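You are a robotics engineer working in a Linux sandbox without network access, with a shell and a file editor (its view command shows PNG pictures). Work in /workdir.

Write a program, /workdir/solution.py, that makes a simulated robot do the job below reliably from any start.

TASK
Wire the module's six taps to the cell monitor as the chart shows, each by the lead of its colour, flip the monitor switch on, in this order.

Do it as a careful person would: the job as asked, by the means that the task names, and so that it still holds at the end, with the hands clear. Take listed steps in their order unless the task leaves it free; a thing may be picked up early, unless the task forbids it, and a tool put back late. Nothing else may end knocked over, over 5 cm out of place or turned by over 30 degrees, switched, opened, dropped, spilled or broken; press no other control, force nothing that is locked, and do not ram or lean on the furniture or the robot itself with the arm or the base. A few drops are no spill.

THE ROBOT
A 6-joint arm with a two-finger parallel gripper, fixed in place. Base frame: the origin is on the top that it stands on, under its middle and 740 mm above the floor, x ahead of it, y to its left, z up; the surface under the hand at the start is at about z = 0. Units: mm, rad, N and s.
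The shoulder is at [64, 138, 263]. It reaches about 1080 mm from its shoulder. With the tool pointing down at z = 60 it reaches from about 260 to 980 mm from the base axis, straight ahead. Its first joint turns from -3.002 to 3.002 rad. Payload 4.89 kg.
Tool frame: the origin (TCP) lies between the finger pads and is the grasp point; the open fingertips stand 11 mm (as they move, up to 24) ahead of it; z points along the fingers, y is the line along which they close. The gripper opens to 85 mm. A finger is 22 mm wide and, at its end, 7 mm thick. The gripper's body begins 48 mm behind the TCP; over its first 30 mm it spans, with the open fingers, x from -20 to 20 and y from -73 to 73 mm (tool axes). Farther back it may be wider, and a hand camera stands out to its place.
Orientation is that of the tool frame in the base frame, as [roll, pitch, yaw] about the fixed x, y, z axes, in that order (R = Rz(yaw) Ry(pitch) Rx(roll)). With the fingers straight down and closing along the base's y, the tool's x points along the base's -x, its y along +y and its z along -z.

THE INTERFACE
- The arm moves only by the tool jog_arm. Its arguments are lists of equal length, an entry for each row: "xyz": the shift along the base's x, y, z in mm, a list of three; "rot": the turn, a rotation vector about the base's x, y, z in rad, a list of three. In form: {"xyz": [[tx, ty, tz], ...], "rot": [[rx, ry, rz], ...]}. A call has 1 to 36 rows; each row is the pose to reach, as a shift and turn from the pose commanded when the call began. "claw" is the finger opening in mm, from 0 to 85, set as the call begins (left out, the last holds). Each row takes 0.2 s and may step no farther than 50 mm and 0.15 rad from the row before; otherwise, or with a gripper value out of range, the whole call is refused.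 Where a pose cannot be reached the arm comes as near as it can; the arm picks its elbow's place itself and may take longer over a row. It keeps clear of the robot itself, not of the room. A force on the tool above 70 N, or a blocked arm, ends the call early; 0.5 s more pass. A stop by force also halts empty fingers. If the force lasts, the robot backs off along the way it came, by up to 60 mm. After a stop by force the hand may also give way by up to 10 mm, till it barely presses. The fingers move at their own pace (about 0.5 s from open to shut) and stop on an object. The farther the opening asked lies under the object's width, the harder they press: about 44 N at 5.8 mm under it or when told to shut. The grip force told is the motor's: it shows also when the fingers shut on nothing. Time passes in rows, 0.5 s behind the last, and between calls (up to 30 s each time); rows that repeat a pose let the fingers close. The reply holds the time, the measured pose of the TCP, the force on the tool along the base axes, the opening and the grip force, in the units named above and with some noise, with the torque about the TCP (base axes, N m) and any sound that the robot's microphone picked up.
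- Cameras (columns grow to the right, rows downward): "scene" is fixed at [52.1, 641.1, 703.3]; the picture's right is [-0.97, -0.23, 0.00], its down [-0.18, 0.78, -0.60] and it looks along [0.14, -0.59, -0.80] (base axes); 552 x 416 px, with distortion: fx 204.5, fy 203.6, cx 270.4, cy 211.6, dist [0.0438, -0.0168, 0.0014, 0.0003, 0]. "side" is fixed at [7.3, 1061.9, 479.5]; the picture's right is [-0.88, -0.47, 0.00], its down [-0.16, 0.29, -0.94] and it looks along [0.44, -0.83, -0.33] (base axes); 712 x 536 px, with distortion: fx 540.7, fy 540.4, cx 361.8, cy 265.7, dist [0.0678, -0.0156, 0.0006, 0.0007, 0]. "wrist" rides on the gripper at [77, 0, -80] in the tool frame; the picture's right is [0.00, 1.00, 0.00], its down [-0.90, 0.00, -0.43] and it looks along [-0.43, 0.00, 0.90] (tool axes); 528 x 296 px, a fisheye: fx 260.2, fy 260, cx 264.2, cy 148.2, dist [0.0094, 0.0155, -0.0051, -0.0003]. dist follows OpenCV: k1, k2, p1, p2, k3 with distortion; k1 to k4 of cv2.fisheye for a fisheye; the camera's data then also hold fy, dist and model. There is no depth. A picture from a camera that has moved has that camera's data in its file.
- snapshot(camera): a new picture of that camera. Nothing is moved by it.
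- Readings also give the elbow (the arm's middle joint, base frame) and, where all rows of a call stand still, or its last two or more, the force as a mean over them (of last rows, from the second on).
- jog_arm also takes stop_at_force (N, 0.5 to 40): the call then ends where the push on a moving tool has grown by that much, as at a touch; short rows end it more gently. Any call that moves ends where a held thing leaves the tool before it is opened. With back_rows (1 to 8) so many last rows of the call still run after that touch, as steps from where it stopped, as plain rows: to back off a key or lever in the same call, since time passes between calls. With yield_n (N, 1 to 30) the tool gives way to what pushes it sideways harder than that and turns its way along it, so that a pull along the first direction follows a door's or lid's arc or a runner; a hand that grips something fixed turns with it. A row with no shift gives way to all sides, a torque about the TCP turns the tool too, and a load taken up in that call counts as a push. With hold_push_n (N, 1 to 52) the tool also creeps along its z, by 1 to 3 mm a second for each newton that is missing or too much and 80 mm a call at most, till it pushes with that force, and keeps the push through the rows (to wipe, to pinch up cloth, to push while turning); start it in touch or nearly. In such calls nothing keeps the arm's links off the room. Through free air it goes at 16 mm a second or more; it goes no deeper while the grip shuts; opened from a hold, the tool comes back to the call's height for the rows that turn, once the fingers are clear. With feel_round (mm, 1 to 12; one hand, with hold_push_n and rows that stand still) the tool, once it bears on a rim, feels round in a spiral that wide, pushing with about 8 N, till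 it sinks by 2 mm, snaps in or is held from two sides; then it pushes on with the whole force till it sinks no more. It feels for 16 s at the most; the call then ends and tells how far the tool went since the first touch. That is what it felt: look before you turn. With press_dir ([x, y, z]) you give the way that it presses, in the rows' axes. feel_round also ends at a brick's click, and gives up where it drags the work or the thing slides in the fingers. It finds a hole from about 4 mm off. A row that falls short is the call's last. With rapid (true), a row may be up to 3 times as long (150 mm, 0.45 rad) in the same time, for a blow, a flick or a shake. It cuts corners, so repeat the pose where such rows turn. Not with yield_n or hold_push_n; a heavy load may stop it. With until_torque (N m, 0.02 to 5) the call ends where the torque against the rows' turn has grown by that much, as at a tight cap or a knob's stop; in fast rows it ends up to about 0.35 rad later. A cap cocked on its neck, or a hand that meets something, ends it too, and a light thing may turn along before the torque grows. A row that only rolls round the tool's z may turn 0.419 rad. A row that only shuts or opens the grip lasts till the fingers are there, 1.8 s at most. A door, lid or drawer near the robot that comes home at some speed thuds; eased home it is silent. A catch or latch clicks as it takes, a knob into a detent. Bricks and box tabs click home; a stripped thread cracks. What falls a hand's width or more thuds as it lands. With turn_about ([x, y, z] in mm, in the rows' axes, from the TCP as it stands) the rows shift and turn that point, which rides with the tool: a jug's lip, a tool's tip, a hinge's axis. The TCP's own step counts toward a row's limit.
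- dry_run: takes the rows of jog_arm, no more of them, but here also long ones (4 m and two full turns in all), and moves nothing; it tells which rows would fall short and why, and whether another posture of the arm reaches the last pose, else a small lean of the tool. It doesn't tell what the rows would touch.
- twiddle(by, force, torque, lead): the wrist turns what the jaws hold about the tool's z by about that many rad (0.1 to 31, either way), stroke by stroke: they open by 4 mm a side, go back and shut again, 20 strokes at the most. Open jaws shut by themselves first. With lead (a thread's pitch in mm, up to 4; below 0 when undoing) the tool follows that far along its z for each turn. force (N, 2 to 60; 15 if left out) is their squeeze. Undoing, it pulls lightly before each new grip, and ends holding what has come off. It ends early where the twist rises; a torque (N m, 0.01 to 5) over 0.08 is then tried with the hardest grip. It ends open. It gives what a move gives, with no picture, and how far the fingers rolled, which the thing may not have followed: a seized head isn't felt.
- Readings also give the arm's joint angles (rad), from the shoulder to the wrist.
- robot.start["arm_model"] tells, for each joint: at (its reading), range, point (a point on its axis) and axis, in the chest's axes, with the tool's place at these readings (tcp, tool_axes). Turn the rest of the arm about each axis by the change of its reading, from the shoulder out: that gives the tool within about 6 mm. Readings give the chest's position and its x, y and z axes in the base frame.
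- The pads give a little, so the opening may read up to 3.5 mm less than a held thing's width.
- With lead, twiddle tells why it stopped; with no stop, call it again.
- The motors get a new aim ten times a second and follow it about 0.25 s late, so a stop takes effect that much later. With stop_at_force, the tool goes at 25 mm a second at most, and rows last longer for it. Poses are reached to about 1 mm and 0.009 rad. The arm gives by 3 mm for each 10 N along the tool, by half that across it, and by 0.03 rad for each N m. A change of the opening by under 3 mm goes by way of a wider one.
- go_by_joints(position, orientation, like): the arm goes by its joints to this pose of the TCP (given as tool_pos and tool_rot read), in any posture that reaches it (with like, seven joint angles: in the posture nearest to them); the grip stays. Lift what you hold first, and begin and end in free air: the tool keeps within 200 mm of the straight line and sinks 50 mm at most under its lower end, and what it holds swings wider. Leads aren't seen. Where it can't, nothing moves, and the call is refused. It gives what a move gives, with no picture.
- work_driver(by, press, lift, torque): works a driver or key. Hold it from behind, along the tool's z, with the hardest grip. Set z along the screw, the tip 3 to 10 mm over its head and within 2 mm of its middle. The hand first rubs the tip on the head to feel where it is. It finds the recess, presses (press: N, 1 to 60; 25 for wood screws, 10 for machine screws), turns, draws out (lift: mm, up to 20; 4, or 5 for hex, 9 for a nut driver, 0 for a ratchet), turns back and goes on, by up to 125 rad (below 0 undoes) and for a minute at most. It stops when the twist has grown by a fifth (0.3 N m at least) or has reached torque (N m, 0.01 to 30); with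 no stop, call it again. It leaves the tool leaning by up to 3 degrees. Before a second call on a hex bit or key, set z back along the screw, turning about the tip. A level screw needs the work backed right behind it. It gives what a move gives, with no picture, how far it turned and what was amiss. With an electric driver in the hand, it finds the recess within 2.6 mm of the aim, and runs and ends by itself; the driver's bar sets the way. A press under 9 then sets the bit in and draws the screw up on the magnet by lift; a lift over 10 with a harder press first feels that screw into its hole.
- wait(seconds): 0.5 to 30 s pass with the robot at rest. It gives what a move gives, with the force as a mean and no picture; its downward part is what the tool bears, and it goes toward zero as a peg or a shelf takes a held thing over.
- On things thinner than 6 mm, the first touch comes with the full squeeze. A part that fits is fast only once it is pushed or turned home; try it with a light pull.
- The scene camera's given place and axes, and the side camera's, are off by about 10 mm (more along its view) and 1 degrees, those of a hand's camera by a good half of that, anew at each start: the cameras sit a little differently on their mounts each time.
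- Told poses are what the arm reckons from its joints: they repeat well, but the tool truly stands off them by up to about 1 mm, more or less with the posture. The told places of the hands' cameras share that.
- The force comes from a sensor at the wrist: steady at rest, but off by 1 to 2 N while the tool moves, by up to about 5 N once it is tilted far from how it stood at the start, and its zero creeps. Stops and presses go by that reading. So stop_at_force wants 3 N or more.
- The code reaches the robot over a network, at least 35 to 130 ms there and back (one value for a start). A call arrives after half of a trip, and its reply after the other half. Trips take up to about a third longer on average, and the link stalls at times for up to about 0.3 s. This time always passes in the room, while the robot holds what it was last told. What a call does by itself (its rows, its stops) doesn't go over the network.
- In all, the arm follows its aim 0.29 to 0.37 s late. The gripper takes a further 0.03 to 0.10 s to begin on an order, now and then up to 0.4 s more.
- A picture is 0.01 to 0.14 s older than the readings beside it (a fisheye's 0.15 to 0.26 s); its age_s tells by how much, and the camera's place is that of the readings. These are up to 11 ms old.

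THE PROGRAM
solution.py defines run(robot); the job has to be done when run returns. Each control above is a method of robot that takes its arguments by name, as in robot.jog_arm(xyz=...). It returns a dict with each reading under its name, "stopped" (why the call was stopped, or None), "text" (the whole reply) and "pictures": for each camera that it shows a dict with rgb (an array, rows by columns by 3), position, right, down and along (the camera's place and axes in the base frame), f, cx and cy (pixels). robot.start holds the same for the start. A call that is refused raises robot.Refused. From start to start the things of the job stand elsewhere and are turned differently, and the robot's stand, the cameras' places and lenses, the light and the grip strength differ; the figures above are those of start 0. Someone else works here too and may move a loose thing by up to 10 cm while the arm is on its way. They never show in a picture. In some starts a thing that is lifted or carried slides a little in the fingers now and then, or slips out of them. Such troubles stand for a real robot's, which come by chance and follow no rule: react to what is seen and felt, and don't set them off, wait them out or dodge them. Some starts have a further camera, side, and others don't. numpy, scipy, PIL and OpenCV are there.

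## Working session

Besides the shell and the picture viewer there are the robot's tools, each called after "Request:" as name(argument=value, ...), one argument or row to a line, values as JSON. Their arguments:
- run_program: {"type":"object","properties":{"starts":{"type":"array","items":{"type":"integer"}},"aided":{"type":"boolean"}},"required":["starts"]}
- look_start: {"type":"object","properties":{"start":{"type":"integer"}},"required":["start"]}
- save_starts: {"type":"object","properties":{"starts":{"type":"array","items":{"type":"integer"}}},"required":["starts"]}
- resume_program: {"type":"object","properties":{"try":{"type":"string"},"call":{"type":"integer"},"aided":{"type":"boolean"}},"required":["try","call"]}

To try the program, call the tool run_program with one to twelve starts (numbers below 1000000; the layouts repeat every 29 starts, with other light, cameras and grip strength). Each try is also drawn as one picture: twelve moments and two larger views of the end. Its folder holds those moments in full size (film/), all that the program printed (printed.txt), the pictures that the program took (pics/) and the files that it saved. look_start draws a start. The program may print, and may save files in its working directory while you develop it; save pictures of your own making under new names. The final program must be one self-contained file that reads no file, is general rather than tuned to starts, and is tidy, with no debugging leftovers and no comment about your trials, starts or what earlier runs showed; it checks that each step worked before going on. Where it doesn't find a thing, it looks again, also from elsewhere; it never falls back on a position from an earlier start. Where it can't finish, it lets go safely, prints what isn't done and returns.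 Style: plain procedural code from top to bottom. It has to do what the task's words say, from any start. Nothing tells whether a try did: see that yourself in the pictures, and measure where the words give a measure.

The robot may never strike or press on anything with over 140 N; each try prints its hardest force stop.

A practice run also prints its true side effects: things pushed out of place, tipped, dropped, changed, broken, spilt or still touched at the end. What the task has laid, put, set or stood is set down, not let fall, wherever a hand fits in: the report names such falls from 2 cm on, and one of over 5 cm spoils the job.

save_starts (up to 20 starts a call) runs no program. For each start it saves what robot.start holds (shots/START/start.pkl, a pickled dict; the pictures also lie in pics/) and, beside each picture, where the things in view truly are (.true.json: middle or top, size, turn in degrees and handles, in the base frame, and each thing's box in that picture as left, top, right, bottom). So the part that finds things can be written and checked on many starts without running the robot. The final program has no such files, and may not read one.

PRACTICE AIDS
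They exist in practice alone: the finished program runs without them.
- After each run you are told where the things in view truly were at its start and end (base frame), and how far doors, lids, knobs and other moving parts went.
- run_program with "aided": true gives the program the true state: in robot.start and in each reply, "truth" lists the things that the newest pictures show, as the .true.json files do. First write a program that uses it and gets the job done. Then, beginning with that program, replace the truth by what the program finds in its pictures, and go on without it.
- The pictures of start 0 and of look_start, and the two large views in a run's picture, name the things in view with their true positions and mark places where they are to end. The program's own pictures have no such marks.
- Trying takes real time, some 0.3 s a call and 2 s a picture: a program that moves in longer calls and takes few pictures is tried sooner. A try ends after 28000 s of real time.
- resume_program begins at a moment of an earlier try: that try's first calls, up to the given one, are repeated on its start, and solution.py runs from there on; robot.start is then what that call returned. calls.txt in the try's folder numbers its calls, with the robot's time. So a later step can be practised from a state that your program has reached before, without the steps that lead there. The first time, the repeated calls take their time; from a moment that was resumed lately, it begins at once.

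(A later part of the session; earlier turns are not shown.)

```bash
cd /workdir; cat src/p3_see.py src/p4_fixture.py
```

```text
# ---------------------------------------------------------------- pictures

def snapshot(job):
    return job.robot.snapshot(camera="wrist")["pictures"]["wrist"]


def camera(picture, mount):
    """The camera's place and axes, corrected by the shift and turn of its mount."""
    frame = np.array([picture["right"], picture["down"], picture["along"]]).T
    return picture["position"] + frame @ mount[:3], frame @ Rotation.from_rotvec(mount[3:]).as_matrix()


def project(picture, mount, points):
    """Pixels of these points; those behind the camera come to lie far outside the picture."""
    position, frame = camera(picture, mount)
    x, y, z = np.moveaxis((points - position) @ frame, -1, 0)
    k, r = picture.get("dist", np.zeros(5)), np.hypot(x, y) + 1e-9
    angle = np.arctan2(r, z)
    if picture.get("model") == "fisheye":
        scale = angle * np.polyval([k[3], k[2], k[1], k[0], 1], angle ** 2) / r
        u, v = x * scale, y * scale
    else:
        x, y = x / np.maximum(z, 1), y / np.maximum(z, 1)
        square = x * x + y * y
        scale = np.polyval([k[4], k[1], k[0], 1], square)
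        u = x * scale + 2 * k[2] * x * y + k[3] * (square + 2 * x * x)
        v = y * scale + k[2] * (square + 2 * y * y) + 2 * k[3] * x * y
    pixels = np.stack([picture["cx"] + picture["f"] * u, picture["cy"] + picture.get("fy", picture["f"]) * v], -1)
    return np.where(angle[..., None] < 1.1, pixels, -1e4)


def sample(image, pixels, border=np.nan):
    """An image's values at a two-dimensional array of pixels."""
    pixels = pixels.astype(np.float32)
    return cv2.remap(image.astype(np.float32), pixels[..., 0], pixels[..., 1], cv2.INTER_LINEAR,
                     borderValue=(border,) * 3)


def hidden(job, eye, points):
    """Which points lie behind or inside the things on the bench or the robot's stand."""
    result = np.zeros(np.broadcast_shapes(np.shape(eye), points.shape)[:-1], bool)
    for middle, frame, half in obstacles(job) + [solid(STAND)]:
        start, way = (eye - middle) @ frame, (points - eye) @ frame + 1e-9
        near, far = (-start - np.sign(way) * half) / way, (-start + np.sign(way) * half) / way
        result |= (near.max(-1) < np.minimum(far.min(-1), 1)) & (far.min(-1) > 0)
    return result


def go_to_view(job, target, yaw, distance, tries=4):
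    """Bring the hand's camera over the target, heading as near to this yaw as the arm allows."""
    turn, pitch, roll, farther = grid(np.radians(np.arange(-180, 181, 15)), np.radians([0, -15, 15, -30, 30]),
                                      np.radians([0, -12, 12, -25, 25]), [0, 50, 110])
    sight = CAMERA + (distance + farther)[:, None] * [-0.17, 0.0, 0.985]
    poses = poses_with(target, sight, yaw + turn, pitch, roll)
    cost = 0.5 * abs(turn) + 3 * abs(pitch) + 3 * abs(roll) + farther / 100
    good = (slack(poses) > 5) & (poses[:, 2] > 75)
    good &= ~hidden(job, poses[:, :3] + axes(poses) @ CAMERA, target + [0, 0, 6])
    poses, cost = poses[good], cost[good]
    poses = poses[np.argsort(cost)]
    poses = poses[clearance(poses, hand_parts(job.opening), obstacles(job)) > 15]
    return any(travel(job, pose) for pose in poses[:3 * tries:3])


# ---------------------------------------------------------------- finding the sockets

def painted(x, y, ground, patches):
    """A pattern on a 4 mm grid over these spans, with x along its rows."""
    xs, ys = np.meshgrid(np.arange(*x), np.arange(*y), indexing="ij")
    image = np.full(xs.shape + (3,), ground, np.float32)
    for x0, x1, y0, y1, colour in patches:
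        image[(xs >= x0) & (xs < x1) & (ys >= y0) & (ys < y1)] = colour
    return cv2.GaussianBlur(cv2.resize(image, None, fx=0.25, fy=0.25, interpolation=cv2.INTER_AREA), (0, 0), 0.8)


def find_tops(picture):
    """Match the tops of the monitor and the module; return the match and the monitor's frame."""
    dark, copper, blue = (30, 30, 35), (225, 140, 85), (105, 145, 205)
    vents = [(105, 155, y - 2.5, y + 2.5, dark) for y in 73 - 12 * np.arange(8)]
    lid = painted((12, 160), (-96, 96), 220, vents + [(25, 56, -70, -40, dark)])
    cells = painted((36, 176), (-72, 72), (110, 115, 135), [
        (40, 60, -65, 65, copper), (153, 173, -65, 65, copper), (90, 122, -65, 65, blue),
        (72, 89, -72, 72, dark), (124, 141, -72, 72, dark)])
    span = np.arange(-898.0, 900.0, 4.0)
    x, y = np.meshgrid(span, span, indexing="ij")
    planes = [sample(picture["rgb"], project(picture, np.zeros(6), np.dstack([x, y, x * 0 + z])), 128)
              for z in (MONITOR_TOP, MODULE_TOP)]
    grain = np.random.default_rng(0).normal(0, 3, planes[0].shape).astype(np.float32)

    def match(yaw):
        scores = []
        for plane, pattern, corner in zip(planes, (lid, cells), ((12, -96), (36, MODULE_Y - 72))):
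            points = place((0, 0, 0, yaw), x[225:] + corner[0], y[225:] + corner[1])
            turned = sample(plane, (points[..., 1::-1] - span[0]) / 4, 128) + grain[225:]
            scores.append(cv2.matchTemplate(turned, pattern, cv2.TM_CCOEFF_NORMED)[:180, :400])
        total = (scores[0] + scores[1]) / 2
        row, column = np.unravel_index(total.argmax(), total.shape)
        return total.max(), np.r_[place((0, 0, 0, yaw), span[225 + row] - 2, span[column] - 2, SOCKET_Z), yaw]

    rough = max(map(match, np.radians(np.arange(-120, 121, 4))), key=lambda found: found[0])
    return max(map(match, rough[1][3] + np.radians(np.arange(-3, 4))), key=lambda found: found[0])


def ring_centre(picture, mount, panel, y, z, radius):
    """The pixel of a socket, from the rim of the disc round it, or None where that isn't plain."""
    angles = np.arange(48) * np.pi / 24
    rays, radii, each = np.c_[np.cos(angles), np.sin(angles)], np.arange(-4, 4, 0.25) + radius, np.arange(48)
    centre = np.array([y, z], float)
    for _ in range(3):
        spots = centre + rays[:, None] * radii[:, None]
        values = sample(picture["rgb"], project(picture, mount, place(panel, 0.0, spots[..., 0], spots[..., 1])))
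        contrast = np.median(values[:, :4], (0, 1)) - np.median(values[:, -4:], (0, 1))
        if not np.isfinite(values).all() or np.linalg.norm(contrast) < 15:
            return None
        fall = -np.gradient(cv2.GaussianBlur(values @ contrast, (9, 3), 2.5, borderType=cv2.BORDER_REPLICATE), axis=1)
        peak = fall[:, 1:-1].argmax(1) + 1
        before, at, after = fall[each, peak - 1], fall[each, peak], fall[each, peak + 1]
        rim = radii[peak] + 0.25 * np.clip((before - after) / (2 * (before - 2 * at + after) - 1e-9), -1, 1)
        terms, weight = np.c_[rays, np.ones(48)], np.ones(48)
        for _ in range(5):
            fit = np.linalg.lstsq(terms * weight[:, None], rim * weight, rcond=None)[0]
            miss = rim - terms @ fit
            weight = 1 / (1 + (miss / 0.7) ** 2)
        centre += fit[:2]
    if np.mean(abs(miss) < 1.3) < 0.72 or abs(fit[2] - radius) > 1.5:
        return None
    return project(picture, mount, place(panel, 0.0, *centre))


def find_rings(picture, mount, name, panel, search):
    """Columns and pixels of a panel's sockets, looked for up to 'search' mm from where they should be."""
    radius = RING_RADIUS[name]
    y, z = np.meshgrid(np.arange(-140.0, 141.0), np.arange(-60.0, 61.0) + panel[2])
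    face = sample(picture["rgb"], project(picture, mount, place(panel, 0.0, y, z)), 0)
    distance = np.hypot(*np.mgrid[-16:17, -16:17])
    disc, around = (distance > 3) & (distance < radius - 1), abs(distance - radius - 2.5) < 1.5
    discs = np.linalg.norm(cv2.filter2D(face, -1, disc / disc.sum() - around / around.sum()), axis=2)
    nearby = cv2.dilate(discs, np.ones((9, 7)))
    columns = (140 + SOCKET_Y).astype(int)
    row_score = sum(np.sqrt(nearby[60 - search:61 + search, c - search:c + search + 1]) for c in columns)
    up, along = np.array(np.unravel_index(row_score.argmax(), row_score.shape)) - search
    found = []
    for index, column in enumerate(columns + along):
        window = np.s_[54 + up:67 + up, column - 5:column + 6]
        best = discs[window].argmax()
        pixel = ring_centre(picture, mount, panel, y[window].flat[best], z[window].flat[best], radius)
        if pixel is not None:
            found.append((index, pixel))
    return found if len(found) >= 3 else []


def fit_sockets(job, sightings):
    """Fit the panels and the camera's mount to the sockets seen; return each sighting's miss in pixels."""
    names = list(job.panels)
    start = np.r_[job.mount, np.concatenate([job.panels[name] for name in names])]
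    prior = np.r_[np.zeros(6), start[6:]]
    prior[8::4] = SOCKET_Z
    spread = np.r_[[6.0] * 3, [0.012] * 3, [30.0, 30.0, 0.7, 0.1] * 2]

    def misses(values):
        panels = dict(zip(names, values[6:].reshape(2, 4)))
        return [project(picture, values[:6], place(panels[name], 0.0, SOCKET_Y[columns], panels[name][2])) - pixels
                for picture, name, columns, pixels in sightings]

    fit = least_squares(lambda values: np.r_[np.concatenate(misses(values)).ravel(), 0.3 * (values - prior) / spread],
                        start, loss="soft_l1", f_scale=0.4, x_scale=spread).x
    job.mount, job.panels = fit[:6], dict(zip(names, fit[6:].reshape(2, 4)))
    return [np.median(np.linalg.norm(miss, axis=1)) for miss in misses(fit)]


def measure_sockets(job):
    """Look at both panels from several sides; tell whether their sockets were found and agree."""
    views = [("monitor", 0, 195, 0, 0), ("module", 0, 175, 0, 0), ("module", 40, 140, -35, 0),
             ("module", -20, 150, 20, 18), ("monitor", 60, 175, -30, -18), ("monitor", 0, 150, 0, 0),
             ("monitor", -20, 190, 35, 0)]
    sightings, misses = [], []
    for name, y, z, turn, roll in views:
        panel = job.panels[name]
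        x = np.arange(-30.0, 41.0, 10.0)
        poses = np.c_[place(panel, x, y, z), np.tile([panel[3] + np.radians(turn), 0, np.radians(roll)], (len(x), 1))]
        poses = poses[(slack(poses) > 5) & (clearance(poses, hand_parts(job.opening), obstacles(job)) > 8)]
        if not any(travel(job, pose) for pose in poses[:2]):
            continue
        picture = snapshot(job)
        known = any(sighting[1] == name for sighting in sightings)
        rings = find_rings(picture, job.mount, name, panel, 14 if known else 28)
        if len(rings) >= (3 if known else 6):
            sightings.append((picture, name, [ring[0] for ring in rings], np.array([ring[1] for ring in rings])))
            misses = fit_sockets(job, sightings)
    agreeing = [sighting[1] for sighting, miss in zip(sightings, misses) if miss < 0.7]
    return len(agreeing) >= 5 and all(agreeing.count(name) >= 2 for name in job.panels)


def locate_sockets(job):
    """Find the monitor and the module from afar, then from above, then socket by socket."""
    fixed = [find_tops(picture) for name, picture in job.robot.start["pictures"].items() if name != "wrist"]
    middles = [place(frame, 60.0, 120.0) - SHOULDER for score, frame in fixed if score > 0.6]
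    for bearing in [np.arctan2(middle[1], middle[0]) for middle in middles[:1]] + [0.0, -0.8, 0.8, -0.4, 0.4]:
        job.panels, job.mount = {}, np.zeros(6)
        if not travel(job, np.r_[SHOULDER[:2] + 380 * unit(bearing)[:2], 380, bearing, 0, 0]):
            continue
        score, monitor = find_tops(snapshot(job))
        if score > 0.6:
            job.panels = {"monitor": monitor, "module": np.r_[place(monitor, 0.0, MODULE_Y, SOCKET_Z), monitor[3]]}
            if measure_sockets(job):
                return
            move(job, np.r_[job.pose[:2], 230, job.pose[3:]])
    raise Unfinished("the sockets were not found")
```

```bash
cd /workdir; cat src/p5_plugs.py src/p6_plan.py
```

```text
# ---------------------------------------------------------------- finding the plugs

def balanced(picture):
    """The picture with the cast of the light taken out, going by the grey bench and mats."""
    grey = np.median(picture["rgb"][:len(picture["rgb"]) // 2], (0, 1)) + 1.0
    return (picture["rgb"] * grey.mean() / grey).astype(np.float32)


def lead_of(image):
    """For each pixel, the number of the lead that has its colour; what is grey counts as black."""
    hue, saturation, value = np.moveaxis(cv2.cvtColor(image, cv2.COLOR_RGB2HSV), -1, 0)
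    hue = (hue + 60) % 360 - 60
    return np.select([(saturation < 0.25) | (saturation * value < 14), abs(hue + 3) < 13,
                      (abs(hue - 22) < 12) & (saturation < 0.65), abs(hue - 22) < 12, abs(hue - 50) < 16,
                      abs(hue - 130) < 40], [0, 2, 1, 3, 4, 5], -1)


def likeness(image, lead):
    """A grey image that is the brighter, the more a pixel is like this lead."""
    hue, _, value = np.moveaxis(cv2.cvtColor(image, cv2.COLOR_RGB2HSV), -1, 0)
    if lead == 0:
        return -np.log(value + 4)
    tint = image @ np.cos(np.radians(HUES[lead] - np.array([0, 120, 240]))) / (image.mean(-1) + 20)
    return tint * np.exp(-(wrap(np.radians(hue - HUES[lead])) / 0.5) ** 4)


def behind_fingers(job, points):
    x, y, z = np.moveaxis((points - job.pose[:3]) @ axes(job.pose) - CAMERA, -1, 0)
    return (-x > 0.6 * z) & ((abs(y) > (job.opening / 2 - 1) / 105 * z) | (-x > 1.2 * z))


def outline_match(slopes, middles, headings, soft):
    """How well an image's slopes point into a plug's outline. Places and slopes are complex numbers."""
    turn = np.exp(1j * headings)[:, None]
    spots = middles[:, None] + turn * (OUTLINE[:, 0] + BODY / 2)
    slope = sample(slopes, np.dstack([spots.real, spots.imag]), 0) @ [1, 1j]
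    inward = (slope / turn / OUTLINE[:, 1]).real / np.hypot(abs(slope), soft)
    parts = inward.reshape(len(middles), -1, 6).mean(2)
    return (parts.mean(1) + parts.min(1)) / 2


def find_plugs(job, picture, around, span=200):
    """The plugs that a new picture shows near a point and at its height: their lead, frame and match."""
    eye = camera(picture, job.mount)[0]
    x, y = np.meshgrid(*2 * [np.arange(-span, span + 1.0)])
    points = around + np.dstack([x, y, x * 0])
    plane = sample(balanced(picture), project(picture, job.mount, points))
    seen = np.isfinite(plane).all(-1) & (np.linalg.norm(points - eye, axis=2) < 1.7 * (eye[2] - around[2]))
    seen &= ~behind_fingers(job, points) & ~hidden(job, eye, points)
    plane = cv2.GaussianBlur(np.nan_to_num(plane), (5, 5), 0.8)
    seen = cv2.erode(seen.astype(np.uint8), np.ones((5, 5)))
    leads = np.where(seen, lead_of(cv2.blur(plane, (3, 3))), -1)
    rough = np.linalg.norm(np.gradient(np.log(plane + 20), axis=(0, 1)), axis=0).max(-1) > 0.06
    job.grounds = job.grounds[-7:] + [(around[:2] - span, np.where(seen, rough, np.nan))]
    plugs = []
    for lead in range(6):
        slopes = np.dstack(np.gradient(likeness(plane, lead))[::-1]) * seen[..., None]
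        inside = cv2.erode((leads == lead).astype(np.uint8), np.ones((4, 4)))
        inside &= cv2.blur(np.linalg.norm(slopes, axis=2), (15, 15)) > 0.025
        middles = (x + 1j * y + span * (1 + 1j))[::2, ::2][inside[::2, ::2] > 0][:30000]
        if not len(middles):
            continue
        headings = np.radians(np.arange(0, 360, 8))
        scores = np.array([outline_match(slopes, middles, np.full(len(middles), heading), SOFT) for heading in headings])
        while scores.max() > MATCH - 0.2:
            turn, spot = np.unravel_index(scores.argmax(), scores.shape)
            middle, heading = middles[spot], headings[turn]
            for size in (0.8, 0.25):
                right, down, turns = size * np.array(grid(*3 * [np.arange(-3, 4)]))
                best = outline_match(slopes, middle + right + 1j * down, heading + 0.04 * turns, 0.2).argmax()
                middle, heading = middle + right[best] + 1j * down[best], heading + 0.04 * turns[best]
            offsets = (middles - middle) * np.exp(-1j * heading)
            scores[:, (abs(offsets.real + 5) < 25) & (abs(offsets.imag) < 9)] = 0
            match = outline_match(slopes, np.array([middle]), np.array([heading]), SOFT)[0]
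            if match > MATCH:
                front = around + [middle.real - span, middle.imag - span, 0] + BODY / 2 * unit(heading)
                overhang = 4.5 * abs((front - eye) @ unit(heading) / (eye[2] - around[2]))
                frame = np.r_[front - overhang * unit(heading), heading]
                plugs.append(SimpleNamespace(lead=lead, frame=frame, match=match, eye=eye))
    return plugs


def roughness(job, points):
    """1 where the latest pictures show an edge or a cable, 0 where the ground is plain."""
    result = np.full(points.shape[:-1], 0.1)
    for corner, rough in job.grounds:
        values = sample(rough, points[..., :2] - corner)
        result = np.where(np.isfinite(values), values, result)
    return result


def look_for_plugs(job, around):
    """Take a picture, note the loose plugs in it and return them."""
    plugs = find_plugs(job, snapshot(job), np.r_[around[:2], MAT + RADIUS])
    job.loose = plugs + [old for old in job.loose if sum(plug.lead == old.lead for plug in plugs) < 2
                         and all(np.linalg.norm(plug.frame[:2] - old.frame[:2]) > 15 for plug in plugs)]
    return plugs


def search(job, lead, wanted):
    """Look where the lead was last seen, then all round, till that many of its loose plugs show."""
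    monitor = job.panels["monitor"]
    last = [plug.frame[:3] - 15 * unit(plug.frame[3]) for plug in job.loose if plug.lead == lead][:2]
    spots = place(monitor, *np.transpose(SEARCH_SPOTS), MAT + RADIUS)
    if last:
        spots = np.r_[[np.mean(last, 0)], spots[np.argsort(np.linalg.norm(spots - last[0], axis=1))]]
    for spot in spots:
        side = np.sign(local(monitor, spot)[1] - MODULE_Y / 2)
        if not go_to_view(job, spot, monitor[3] - side * np.pi / 3, 250):
            continue
        plugs = [plug for plug in look_for_plugs(job, spot) if plug.lead == lead]
        if 0 < len(plugs) < wanted and go_to_view(job, plugs[0].frame[:3], plugs[0].frame[3], 290):
            plugs = [plug for plug in look_for_plugs(job, plugs[0].frame) if plug.lead == lead]
        if plugs:
            return sorted(plugs, key=lambda plug: -plug.match)[:wanted]
    raise Unfinished(f"a plug of the {COLOURS[lead]} lead was not found")


# ---------------------------------------------------------------- planning how to hold a plug

def lowest(pitch, roll, opening):
    """How far the lowest corner of the fingertips lies below the TCP."""
    return (11 * abs(np.sin(pitch)) + TIP * np.cos(pitch)) * np.cos(roll) + (opening / 2 + 7) * abs(np.sin(roll))


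def grip_point(pitch, roll, opening):
    """The point of the tool on the axis of a lying plug, with the fingertips just off the ground."""
    x = 11 * np.sin(pitch)
    below = (lowest(pitch, roll, opening) + 0.7 - RADIUS) / np.cos(roll)
    return np.stack([x, x * 0, (below - x * np.sin(pitch)) / np.cos(pitch)], -1)


def along_plug(pitch):
    """The way that a held plug points, in the tool's axes."""
    return np.stack([-np.cos(pitch), pitch * 0, np.sin(pitch)], -1)


def backed(poses, distance):
    """Poses drawn back along the fingers."""
    return np.concatenate([poses[..., :3] - distance * axes(poses)[..., 2], poses[..., 3:]], -1)


def seat_poses(job, socket, front, pitch):
    """For each hold, given by the tool's point at the plug's front: poses with the plug home, and their costs."""
    home = socket_frame(job, socket)
    hold, roll = grid(np.arange(len(pitch)), np.radians(np.arange(-44, 53, 2)))
    poses = poses_with(home[:3], front[hold], home[3], pitch[hold], roll)
    before = shifted(poses, -(PIN + STANDOFF) * unit(home[3]))
    spare = np.min([slack(poses), slack(before), slack(backed(poses, 15)), slack(backed(before, 15))], 0)
    gap = clearance(poses, hand_parts(RELEASE), obstacles(job))
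    cost = (3 * abs(roll) + np.interp(gap, [-1.5, 0, 2, 5], [20, 9, 3, 0], left=np.inf)
            + np.interp(spare, [-3, 0, 4, 12], [20, 6, 1.5, 0], left=np.inf))
    return poses.reshape(len(pitch), -1, 6), cost.reshape(len(pitch), -1)


def grasps(job, plug, socket, shun=()):
    """Ways to take up a lying plug, best first. Those that don't allow it into the socket come last."""
    pitches, depths = grid(np.radians([-48, -40, -30, -20, -10, -4, -2, 0, 3, 7, 12, 18, 24, 30, 38]), [13, 16, 19, 22, 24, 26])
    fronts = grip_point(pitches, 0.0, 20) + depths[:, None] * along_plug(pitches)
    seat_cost = np.minimum(seat_poses(job, socket, fronts, pitches)[1].min(1), 100)
    hold, skew, roll, half_turns = grid(np.arange(len(pitches)), np.radians([0, -12, 12, -25, 25, -40, 40, -55, 55]),
                                        np.radians([0, -4, 4, -8, 8, -12, 12]), np.arange(-2, 3))
    pitch, depth, opening = pitches[hold], depths[hold], 20 + 28 * abs(skew)
    yaw = job.panels["monitor"][3] + wrap(plug.frame[3] - job.panels["monitor"][3]) + skew + np.pi * half_turns
    point = grip_point(pitch, roll, opening)
    poses = poses_with(plug.frame[:3] - depth[:, None] * unit(plug.frame[3]), point, yaw, pitch, roll)
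    spare = np.min([slack(shifted(poses, [0, 0, -MAT])), slack(backed(poses, HOVER))], 0)
    cost = (np.where(half_turns % 2, 100, seat_cost[hold]) + 3 * abs(half_turns) + 4 * abs(pitch) + 8 * abs(skew)
            + 20 * abs(roll) + np.interp(depth, [13, 16, 22, 24, 26], [0.3, 0, 0.6, 1.2, 3])
            + np.interp(spare, [0, 4, 15], [4, 1, 0]))
    bite = (RADIUS - 0.7 - (opening / 2 + 7) * abs(np.sin(roll))) / np.cos(roll)
    for pose in shun:
        cost += 6 * ((np.linalg.norm(poses[:, :3] - pose[:3], axis=1) < 5) & (abs(poses[:, 3] - pose[3]) < 0.1))
    order = np.flatnonzero((spare > 0) & (bite > 1.5))
    order = order[np.argsort(cost[order])][:2000]
    others = [plug_solid(other.frame) for other in job.loose if np.linalg.norm(other.frame[:2] - plug.frame[:2]) > 9
              and np.linalg.norm(other.frame[:2] - plug.frame[:2]) < 100]
    for width in np.unique(opening[order]):
        some = order[opening[order] == width]
        cost[some] += np.interp(clearance(poses[some], hand_parts(width), obstacles(job)), [0, 1, 5], [1e3, 4, 0])
        cost[some] += np.interp(clearance(poses[some], hand_parts(width)[:1], others), [-4, 0, 3], [12, 3, 0])
        x, y = grid(np.arange(-10, 11, 2), np.outer([-1, 1], width / 2 + np.array([1, 3, 5, 7])))
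        tips = poses[some, None, :3] + np.c_[x, y, x * 0 + TIP] @ axes(poses[some]).transpose(0, 2, 1)
        cost[some] += 15 * roughness(job, tips).mean(1)
    return [SimpleNamespace(pose=poses[k], point=point[k], depth=depth[k], opening=opening[k], cost=cost[k],
                            sense=-1 if half_turns[k] % 2 else 1, fits=cost[k] < 100)
            for k in order[np.argsort(cost[order])][:60] if cost[k] < 500]
```

```bash
cd /workdir; cat src/p7_handle.py src/dev_tools.py src/t2.py
```

```text
# ---------------------------------------------------------------- handling a plug

def settle(job, pose):
    """Take out what the arm misses of this pose."""
    for _ in range(2):
        miss = pose - measured(job, job.reading)
        if np.linalg.norm(miss * [1, 1, 1, 50, 50, 50]) > 0.4:
            move(job, job.pose + miss, rest=2)


def touch(job, goal, force=4.0):
    """Creep toward the goal till something is met; return the pose reached."""
    return measured(job, move(job, goal, step=2.0, stop_at_force=force))


def holding(job):
    """Whether the fingers are shut on the body of a plug."""
    return 10.0 < job.reading["finger_gap"] < 13.0


def hover_over(job, plug, socket, shun):
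    """Bring the open fingers over a plug, following it if it has moved. Returns the plug and the grasp."""
    for _ in range(5):
        ways = grasps(job, plug, socket, shun)
        grasp = next((way for way in ways[:24:2] if travel(job, backed(way.pose, HOVER), then=[way.pose])), None)
        if grasp is None:
            break
        grip(job, grasp.opening)
        mine = [seen for seen in look_for_plugs(job, plug.frame) if seen.lead == plug.lead]
        before = plug.frame
        plug = min(mine, key=lambda seen: np.linalg.norm(seen.frame[:2] - before[:2]), default=None)
        if plug is None:
            break
        turn = wrap(plug.frame[3] - before[3])
        if np.linalg.norm(plug.frame[:2] - before[:2]) < 5 and abs(turn) < 0.1:
            grasp.pose[3] += turn
            return plug, grasp
    return None, None


def take_up(job, plug, socket, shun):
    """Grip a lying plug and lift it. Returns how it is held, or None."""
    plug, grasp = hover_over(job, plug, socket, shun)
    if grasp is None:
        return None
    shun.append(grasp.pose)

    def pose_on(ground):
        front = plug.eye + (plug.frame[:3] - plug.eye) * (ground + RADIUS - plug.eye[2]) / (plug.frame[2] - plug.eye[2])
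        return poses_with(front - grasp.depth * unit(plug.frame[3]), grasp.point, *grasp.pose[3:])

    high, low = pose_on(MAT), pose_on(0.0)
    move(job, high + (high - low) * 2, step=20.0)
    reached = touch(job, high + (low - high) * 1.5)
    ground = reached[2] - lowest(reached[4], reached[5], grasp.opening)
    if -2.5 < ground < MAT + 2.5:
        move(job, pose_on(ground), step=3.0, rest=2)
        settle(job, pose_on(ground))
        grip(job, 0)
        move(job, shifted(job.pose, [0, 0, 8]), backed(shifted(job.pose, [0, 0, 8]), 30), step=12.0)
        if holding(job):
            job.loose = [other for other in job.loose if other is not plug]
            front = grasp.point + grasp.sense * grasp.depth * along_plug(grasp.pose[4])
            return SimpleNamespace(front=front, pitch=grasp.pose[4], sense=grasp.sense, fits=grasp.fits,
                                   origin=plug.frame, yaw=grasp.pose[3], lead=plug.lead)
        touch(job, pose_on(ground))
        grip(job, grasp.opening)
    move(job, backed(job.pose, 40))
    return None


def load_of(hold):
    """The box round a held plug, in the tool's axes."""
    ends = hold.front + hold.sense * np.array([[PIN], [-BODY - CONE]]) * along_plug(hold.pitch)
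    return [np.c_[ends.min(0) - [0, 4, 4], ends.max(0) + [0, 4, 4]].ravel()]


def set_down(job, hold):
    """Lay the held plug on plain ground near where it came from, within easy reach of an upright hand."""
    x, y, turn, roll = grid(*2 * [np.arange(-135.0, 136.0, 15.0)], np.radians(np.arange(-60, 61, 15)),
                            np.radians([0, -6, 6]))
    fronts, heading = place(hold.origin, x, y, MAT + RADIUS), hold.origin[3] + turn
    heading = job.panels["monitor"][3] + wrap(heading - job.panels["monitor"][3])
    yaw = hold.yaw + wrap(heading + (hold.sense < 0) * np.pi - hold.yaw)
    poses = poses_with(fronts, hold.front, yaw, hold.pitch, roll)
    later = poses_with(fronts, [-22.0, 0.0, 19.0], heading, 0.0, 0.0)
    easy = np.minimum(slack(later), slack(backed(later, HOVER)))
    cost = np.hypot(x, y) / 40 + 2 * abs(turn) + 15 * abs(roll) + np.interp(easy, [-40, 0, 25], [30, 8, 0])
    order = np.flatnonzero(np.minimum(slack(poses), slack(backed(poses, 40))) > 2)
    order = order[np.argsort(cost[order])][:1500]
    for some, parts in ((poses, hand_parts(24) + load_of(hold)), (later, hand_parts(20))):
        order = order[clearance(some[order], parts, obstacles(job)) > 5]
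    along, aside = grid(np.arange(-45.0, 16.0, 3.0), np.arange(-18.0, 19.0, 3.0))
    ground = (fronts[order, None] + along[:, None] * unit(heading[order])[:, None]
              + aside[:, None] * unit(heading[order] + np.pi / 2)[:, None])
    order = order[np.argsort(cost[order] + 40 * roughness(job, ground).mean(1))] if len(order) else order
    for k in order[:20:2]:
        if travel(job, backed(poses[k], 40), then=[poses[k]], load=load_of(hold), step=25.0):
            move(job, shifted(poses[k], [0, 0, 12]), step=15.0)
            job.loose.insert(0, SimpleNamespace(lead=hold.lead, frame=np.r_[fronts[k], heading[k]]))
            break
    let_go(job)


def let_go(job):
    """Lower the hand till it or its load touches, open it and draw it back."""
    touch(job, np.r_[job.pose[:2], lowest(job.pose[4], job.pose[5], 12) - 3, job.pose[3:]])
    move(job, shifted(job.pose, [0, 0, 1]))
    grip(job, 22)
    move(job, backed(job.pose, 40), step=15.0)


def plug_in(job, hold, socket):
    """Carry the held plug to its socket and push it home. Tells whether it is in."""
    seats, costs = (values[0] for values in seat_poses(job, socket, hold.front[None], np.array([hold.pitch])))
    ahead = unit(seats[0, 3])
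    for seat in seats[np.argsort(costs)[:min(6, np.isfinite(costs).sum())]]:
        before = shifted(seat, -(PIN + STANDOFF) * ahead)
        if travel(job, before, then=[seat], load=load_of(hold), step=25.0):
            break
    else:
        return False
    if not holding(job):
        return False
    settle(job, before)
    PROBE(job, 'before', socket, hold, seat)
    job.heard, tip = "", hold.front + PIN * along_plug(hold.pitch)
    for width, force in ((0, 15.0), (4, 18.0), (7, 26.0)):
        if width and (measured(job, job.reading) - seat)[:3] @ ahead < -6:
            move(job, job.pose, rest=3, hold_push_n=8.0, feel_round=width, press_dir=ahead.tolist())
            PROBE(job, 'felt', socket, hold, seat)
            move(job, poses_with(job.pose[:3] + axes(job.pose) @ tip, tip, *seat[3:]), step=2.0)
        touch(job, shifted(job.pose, ((seat - job.pose)[:3] @ ahead + 10) * ahead), force)
        PROBE(job, 'pushed', socket, hold, seat)
        if "snap" in job.heard:
            grip(job, RELEASE)
            move(job, backed(job.pose, 15), step=8.0)
            job.seated.append(socket)
            return True
    move(job, shifted(job.pose, ((before - job.pose)[:3] @ ahead) * ahead), before, step=5.0)
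    return False


def wire(job, socket, choose, wanted):
    """Put a loose plug of the socket's lead into it."""
    shun = []
    for _ in range(8):
        hold = take_up(job, choose(search(job, socket[1], wanted)), socket, shun)
        if hold and hold.fits and plug_in(job, hold, socket):
            return
        if hold and holding(job):
            set_down(job, hold)
        elif job.opening < 20:
            grip(job, 20)
    raise Unfinished(f"the {COLOURS[socket[1]]} plug would not go into the {socket[0]}")



# ================= development only =================
import pickle, time, traceback
np.set_printoptions(suppress=True, precision=2, linewidth=220)
LOG = open('log.txt', 'w'); DEV = SimpleNamespace(shots=[], calls=0, t=0, truth=None, job=None)
def log(*a):
    print(f'[{DEV.calls} {DEV.t:.0f}s]', *a, file=LOG, flush=True)
class Spy:
    def __init__(self, robot): self.r = robot; self.start = robot.start; self.Refused = robot.Refused
    def __getattr__(self, name):
        def call(**kw):
            r = getattr(self.r, name)(**kw); DEV.calls += 1; DEV.t = r.get('time_s', DEV.t)
            if name == 'snapshot':
                DEV.truth = r.get('truth'); j = DEV.job
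                DEV.shots.append(dict(call=DEV.calls, pic=r['pictures'].get('wrist'), truth=DEV.truth, pose=j.pose.copy(), mount=j.mount.copy(), panels=dict(j.panels), opening=j.opening, seated=list(j.seated), tag=getattr(DEV,'tag',None)))
            if name == 'dry_run' and 'short' in r['text']: log('DRY', r['text'][r['text'].find('('):][:90])
            if name == 'jog_arm':
                odd = [l[:100] for l in r['text'].split('\n') if l.startswith(('heard', 'out of reach'))]
                odd=[o for o in odd if o!='heard: snap']
                if r['stopped'] and 'as much as was asked' not in r['stopped'] and 'it sank and bears' not in r['stopped']: odd.append(r['stopped'][:90])
                if odd: log('   ', odd)
            return r
        return call
def dump(): pickle.dump(DEV.shots, open('shots.pkl', 'wb'))
def tplugs(job, lead):
    out=[]
    for t in DEV.truth or []:
        if t['name']==COLOURS[lead]+' plug':
            h=np.radians(t['yaw']+90); out.append('(%.0f,%.0f,%.0f|%.0f,%s)'%(*local(job.panels['monitor'],np.array(t['centre'])),np.degrees(wrap(h-job.panels['monitor'][3])), t.get('tilt')))
    return ' '.join(out)
def PROBE(job, what, socket, hold, seat):
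    m=measured(job,job.reading); e=local(np.r_[0,0,0,seat[3]],m[:3]-seat[:3]); r=job.reading
    log('  ',what,'at',e,'rot',np.degrees(m[3:]-seat[3:]).round(1),'F',local(np.r_[0,0,0,seat[3]],np.array(r['contact_force'])).round(),'gap',r['finger_gap'])
    if what in DEV.snaps:
        DEV.tag=(what,socket,hold); snapshot(job); log('      truth',tplugs(job,socket[1])); DEV.tag=None
DEV.snaps=('before',)
def traced(name, show):
    old=globals()[name]
    def new(job,*a,**k):
        r=old(job,*a,**k); show(job,r,*a); return r
    globals()[name]=new
def fr(job,f): return np.r_[local(job.panels['monitor'],f[:3])[:2],np.degrees(wrap(f[3]-job.panels['monitor'][3]))].round(1)
traced('search',lambda job,r,lead,w: log('search',COLOURS[lead],[(fr(job,p.frame).tolist(),float(round(p.match,2))) for p in r],'truth',tplugs(job,lead)))
traced('hover_over',lambda job,r,*a: log(' hover',None if r[0] is None else (fr(job,r[0].frame).tolist(),float(round(r[0].match,2)),'d',int(r[1].depth),'ypr',np.degrees(wrap(r[1].pose[3:]-[r[0].frame[3],0,0])).round().tolist(),'cost',float(round(r[1].cost,1)))))
traced('take_up',lambda job,r,*a: log(' take_up',bool(r),'gap',job.reading['finger_gap']))
traced('plug_in',lambda job,r,hold,s: log(' plug_in',s,r,'roll',round(np.degrees(job.pose[5]))))
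traced('set_down',lambda job,r,hold: log(' set_down',fr(job,job.loose[0].frame)))
traced('travel',lambda job,r,goal,*a: r or log('   no route',fr(job,goal),goal[2:].round(2)))
def run(robot):
    robot = Spy(robot)
    joints = robot.start["joint angles"]
    job = SimpleNamespace(robot=robot, panels={}, seated=[], loose=[], grounds=[], heard='', mount=np.zeros(6), opening=85, pose=np.r_[0, 0, 0, joints[0] - joints[6], 0, 0])
    job.pose = measured(job, robot.start); DEV.job = job
    try:
        locate_sockets(job)
        mon = job.panels['monitor']; log('monitor',mon*[1,1,1,57.3],local(mon,job.panels['module'][:3]))
        grip(job, 20)
        for lead in range(6):
            first, second = ('module','monitor') if lead<3 else ('monitor','module')
            wire(job,(first,lead),lambda plugs:max(plugs,key=lambda p:local(mon,p.frame[:3])[0]),2)
            wire(job,(second,lead),lambda plugs:plugs[0],1)
    except Exception: log(traceback.format_exc())
    dump()
```

```bash
cd /workdir; cat > build.sh <<'E'
#!/bin/sh
cd /workdir; cat src/p[1-8]_*.py > core.py; cat src/p[1-8]_*.py src/dev_tools.py src/t2.py > solution.py
E
chmod +x build.sh; ./build.sh; python -c "import ast;ast.parse(open('solution.py').read())"; ls runs | tail -3; ls runs/015_start0
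```

```text
014_start5
014_start7
015_start0
calls.txt
film
film.png
log.txt
pics
printed.txt
shots.pkl
solution.py
```

Request:
run_program(
  starts=[0,1],
  aided=true,
)

```text
start 0: the program ran to its end; ended at 554 s after 309 calls; force stops 0; side effects: none; picture: runs/016_start0/film.png
truly, at the start (base frame, mm): black lead middle [240.0, 561.0, 10.0]; black plug middle [220.0, 424.0, 14.0], turned -180.0 degrees; black plug middle [260.0, 424.0, 14.0], turned 180.0 degrees; brown lead middle [384.0, 561.0, 10.0]; brown plug middle [364.0, 424.0, 14.0], turned -180.0 degrees; brown plug middle [404.0, 424.0, 14.0], turned 180.0 degrees; red lead middle [312.0, 561.0, 10.0]; red plug middle [292.0, 424.0, 14.0], turned -180.0 degrees; red plug middle [332.0, 424.0, 14.0], turned 180.0 degrees; orange lead middle [312.0, -311.0, 10.0]; orange plug middle [292.0, -174.0, 14.0], turned 0.0 degrees; orange plug middle [332.0, -174.0, 14.0], turned 0.0 degrees; yellow lead middle [240.0, -311.0, 10.0]; yellow plug middle [220.0, -174.0, 14.0], turned 0.0 degrees; yellow plug middle [260.0, -174.0, 14.0], turned 0.0 degrees; green lead middle [384.0, -311.0, 10.0]
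truly, at the end (base frame, mm): black lead middle [215.0, 213.0, 23.0]; black plug middle [332.0, 85.0, 50.0], turned -91.0 degrees; black plug middle [334.0, 334.0, 50.0], turned -90.0 degrees; brown lead middle [223.0, 144.0, 31.0]; brown plug middle [331.0, 51.0, 50.0], turned 86.0 degrees; brown plug middle [333.0, 232.0, 50.0], turned -90.0 degrees; red lead middle [252.0, 159.0, 37.0]; red plug middle [331.0, 17.0, 50.0], turned -91.0 degrees; red plug middle [334.0, 300.0, 50.0], turned -90.0 degrees; orange lead middle [230.0, 91.0, 34.0]; orange plug middle [331.0, 199.0, 50.0], turned 89.0 degrees; orange plug middle [331.0, -17.0, 50.0], turned -91.0 degrees; yellow lead middle [273.0, -191.0, 18.0]; yellow plug middle [216.0, -172.0, 14.0], turned -16.0 degrees; yellow plug middle [330.0, -51.0, 50.0], turned -91.0 degrees; green lead middle [384.0, -311.0, 10.0]

start 1: the program ran to its end; ended at 477 s after 280 calls; force stops 0; side effects: none; picture: runs/016_start1/film.png
truly, at the start (base frame, mm): black lead middle [608.0, 274.0, 10.0]; black plug middle [497.0, 192.0, 14.0], turned 135.0 degrees; black plug middle [525.0, 164.0, 14.0], turned 135.0 degrees; brown lead middle [710.0, 172.0, 10.0]; brown plug middle [598.0, 90.0, 14.0], turned 135.0 degrees; brown plug middle [626.0, 61.0, 14.0], turned 135.0 degrees; red lead middle [659.0, 223.0, 10.0]; red plug middle [548.0, 141.0, 14.0], turned 135.0 degrees; red plug middle [576.0, 112.0, 14.0], turned 135.0 degrees; orange lead middle [36.0, -405.0, 10.0]; orange plug middle [119.0, -294.0, 14.0], turned -45.0 degrees; orange plug middle [147.0, -322.0, 14.0], turned -45.0 degrees; yellow lead middle [-15.0, -354.0, 10.0]; yellow plug middle [68.0, -243.0, 14.0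], turned -45.0 degrees; yellow plug middle [96.0, -272.0, 14.0], turned -45.0 degrees; green lead middle [87.0, -456.0, 10.0]
truly, at the end (base frame, mm): black lead middle [325.0, 41.0, 23.0]; black plug middle [322.0, -133.0, 50.0], turned -134.0 degrees; black plug middle [495.0, 47.0, 50.0], turned -133.0 degrees; brown lead middle [281.0, -16.0, 31.0]; brown plug middle [299.0, -157.0, 50.0], turned 45.0 degrees; brown plug middle [424.0, -26.0, 50.0], turned -133.0 degrees; red lead middle [314.0, -22.0, 37.0]; red plug middle [275.0, -182.0, 50.0], turned -135.0 degrees; red plug middle [471.0, 23.0, 50.0], turned -133.0 degrees; orange lead middle [258.0, -67.0, 35.0]; orange plug middle [401.0, -51.0, 50.0], turned -132.0 degrees; orange plug middle [251.0, -206.0, 50.0], turned -134.0 degrees; yellow lead middle [92.0, -296.0, 18.0]; yellow plug middle [66.0, -240.0, 14.0], turned -58.0 degrees; yellow plug middle [228.0, -231.0, 50.0], turned -134.0 degrees; green lead middle [87.0, -456.0, 10.0]
```

```bash
cd /workdir; for s in 0 1; do echo == $s; grep -v -e 'truth (' -e 'before at' runs/016_start$s/log.txt | cut -c1-210 | tail -22; done
```

```text
== 0
[243 398s]  hover None
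[243 398s]  take_up False gap 39.1
[254 424s]  hover None
[254 424s]  take_up False gap 39.1
[265 450s]  hover None
[265 450s]  take_up False gap 39.1
[276 476s]  hover None
[276 476s]  take_up False gap 39.1
[287 502s]  hover None
[287 502s]  take_up False gap 39.1
[298 528s]  hover None
[298 528s]  take_up False gap 39.1
[309 554s]  hover None
[309 554s]  take_up False gap 39.1
[309 554s] Traceback (most recent call last):
  File "solution.py", line 941, in run
    wire(job,(second,lead),lambda plugs:plugs[0],1)
    ~~~~^^^^^^^^^^^^^^^^^^^^^^^^^^^^^^^^^^^^^^^^^^^
  File "solution.py", line 878, in wire
    raise Unfinished(f"the {COLOURS[socket[1]]} plug would not go into the {socket[0]}")
<run_path>.Unfinished: the yellow plug would not go into the module

== 1
[262 456s]  hover None
[262 456s]  take_up False gap 20.4
[265 459s]  hover None
[265 459s]  take_up False gap 20.4
[268 463s]  hover None
[268 463s]  take_up False gap 20.4
[271 466s]  hover None
[271 466s]  take_up False gap 20.4
[274 470s]  hover None
[274 470s]  take_up False gap 20.4
[277 473s]  hover None
[277 473s]  take_up False gap 20.4
[280 477s]  hover None
[280 477s]  take_up False gap 20.4
[280 477s] Traceback (most recent call last):
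  File "solution.py", line 941, in run
    wire(job,(second,lead),lambda plugs:plugs[0],1)
    ~~~~^^^^^^^^^^^^^^^^^^^^^^^^^^^^^^^^^^^^^^^^^^^
  File "solution.py", line 878, in wire
    raise Unfinished(f"the {COLOURS[socket[1]]} plug would not go into the {socket[0]}")
<run_path>.Unfinished: the yellow plug would not go into the module
```

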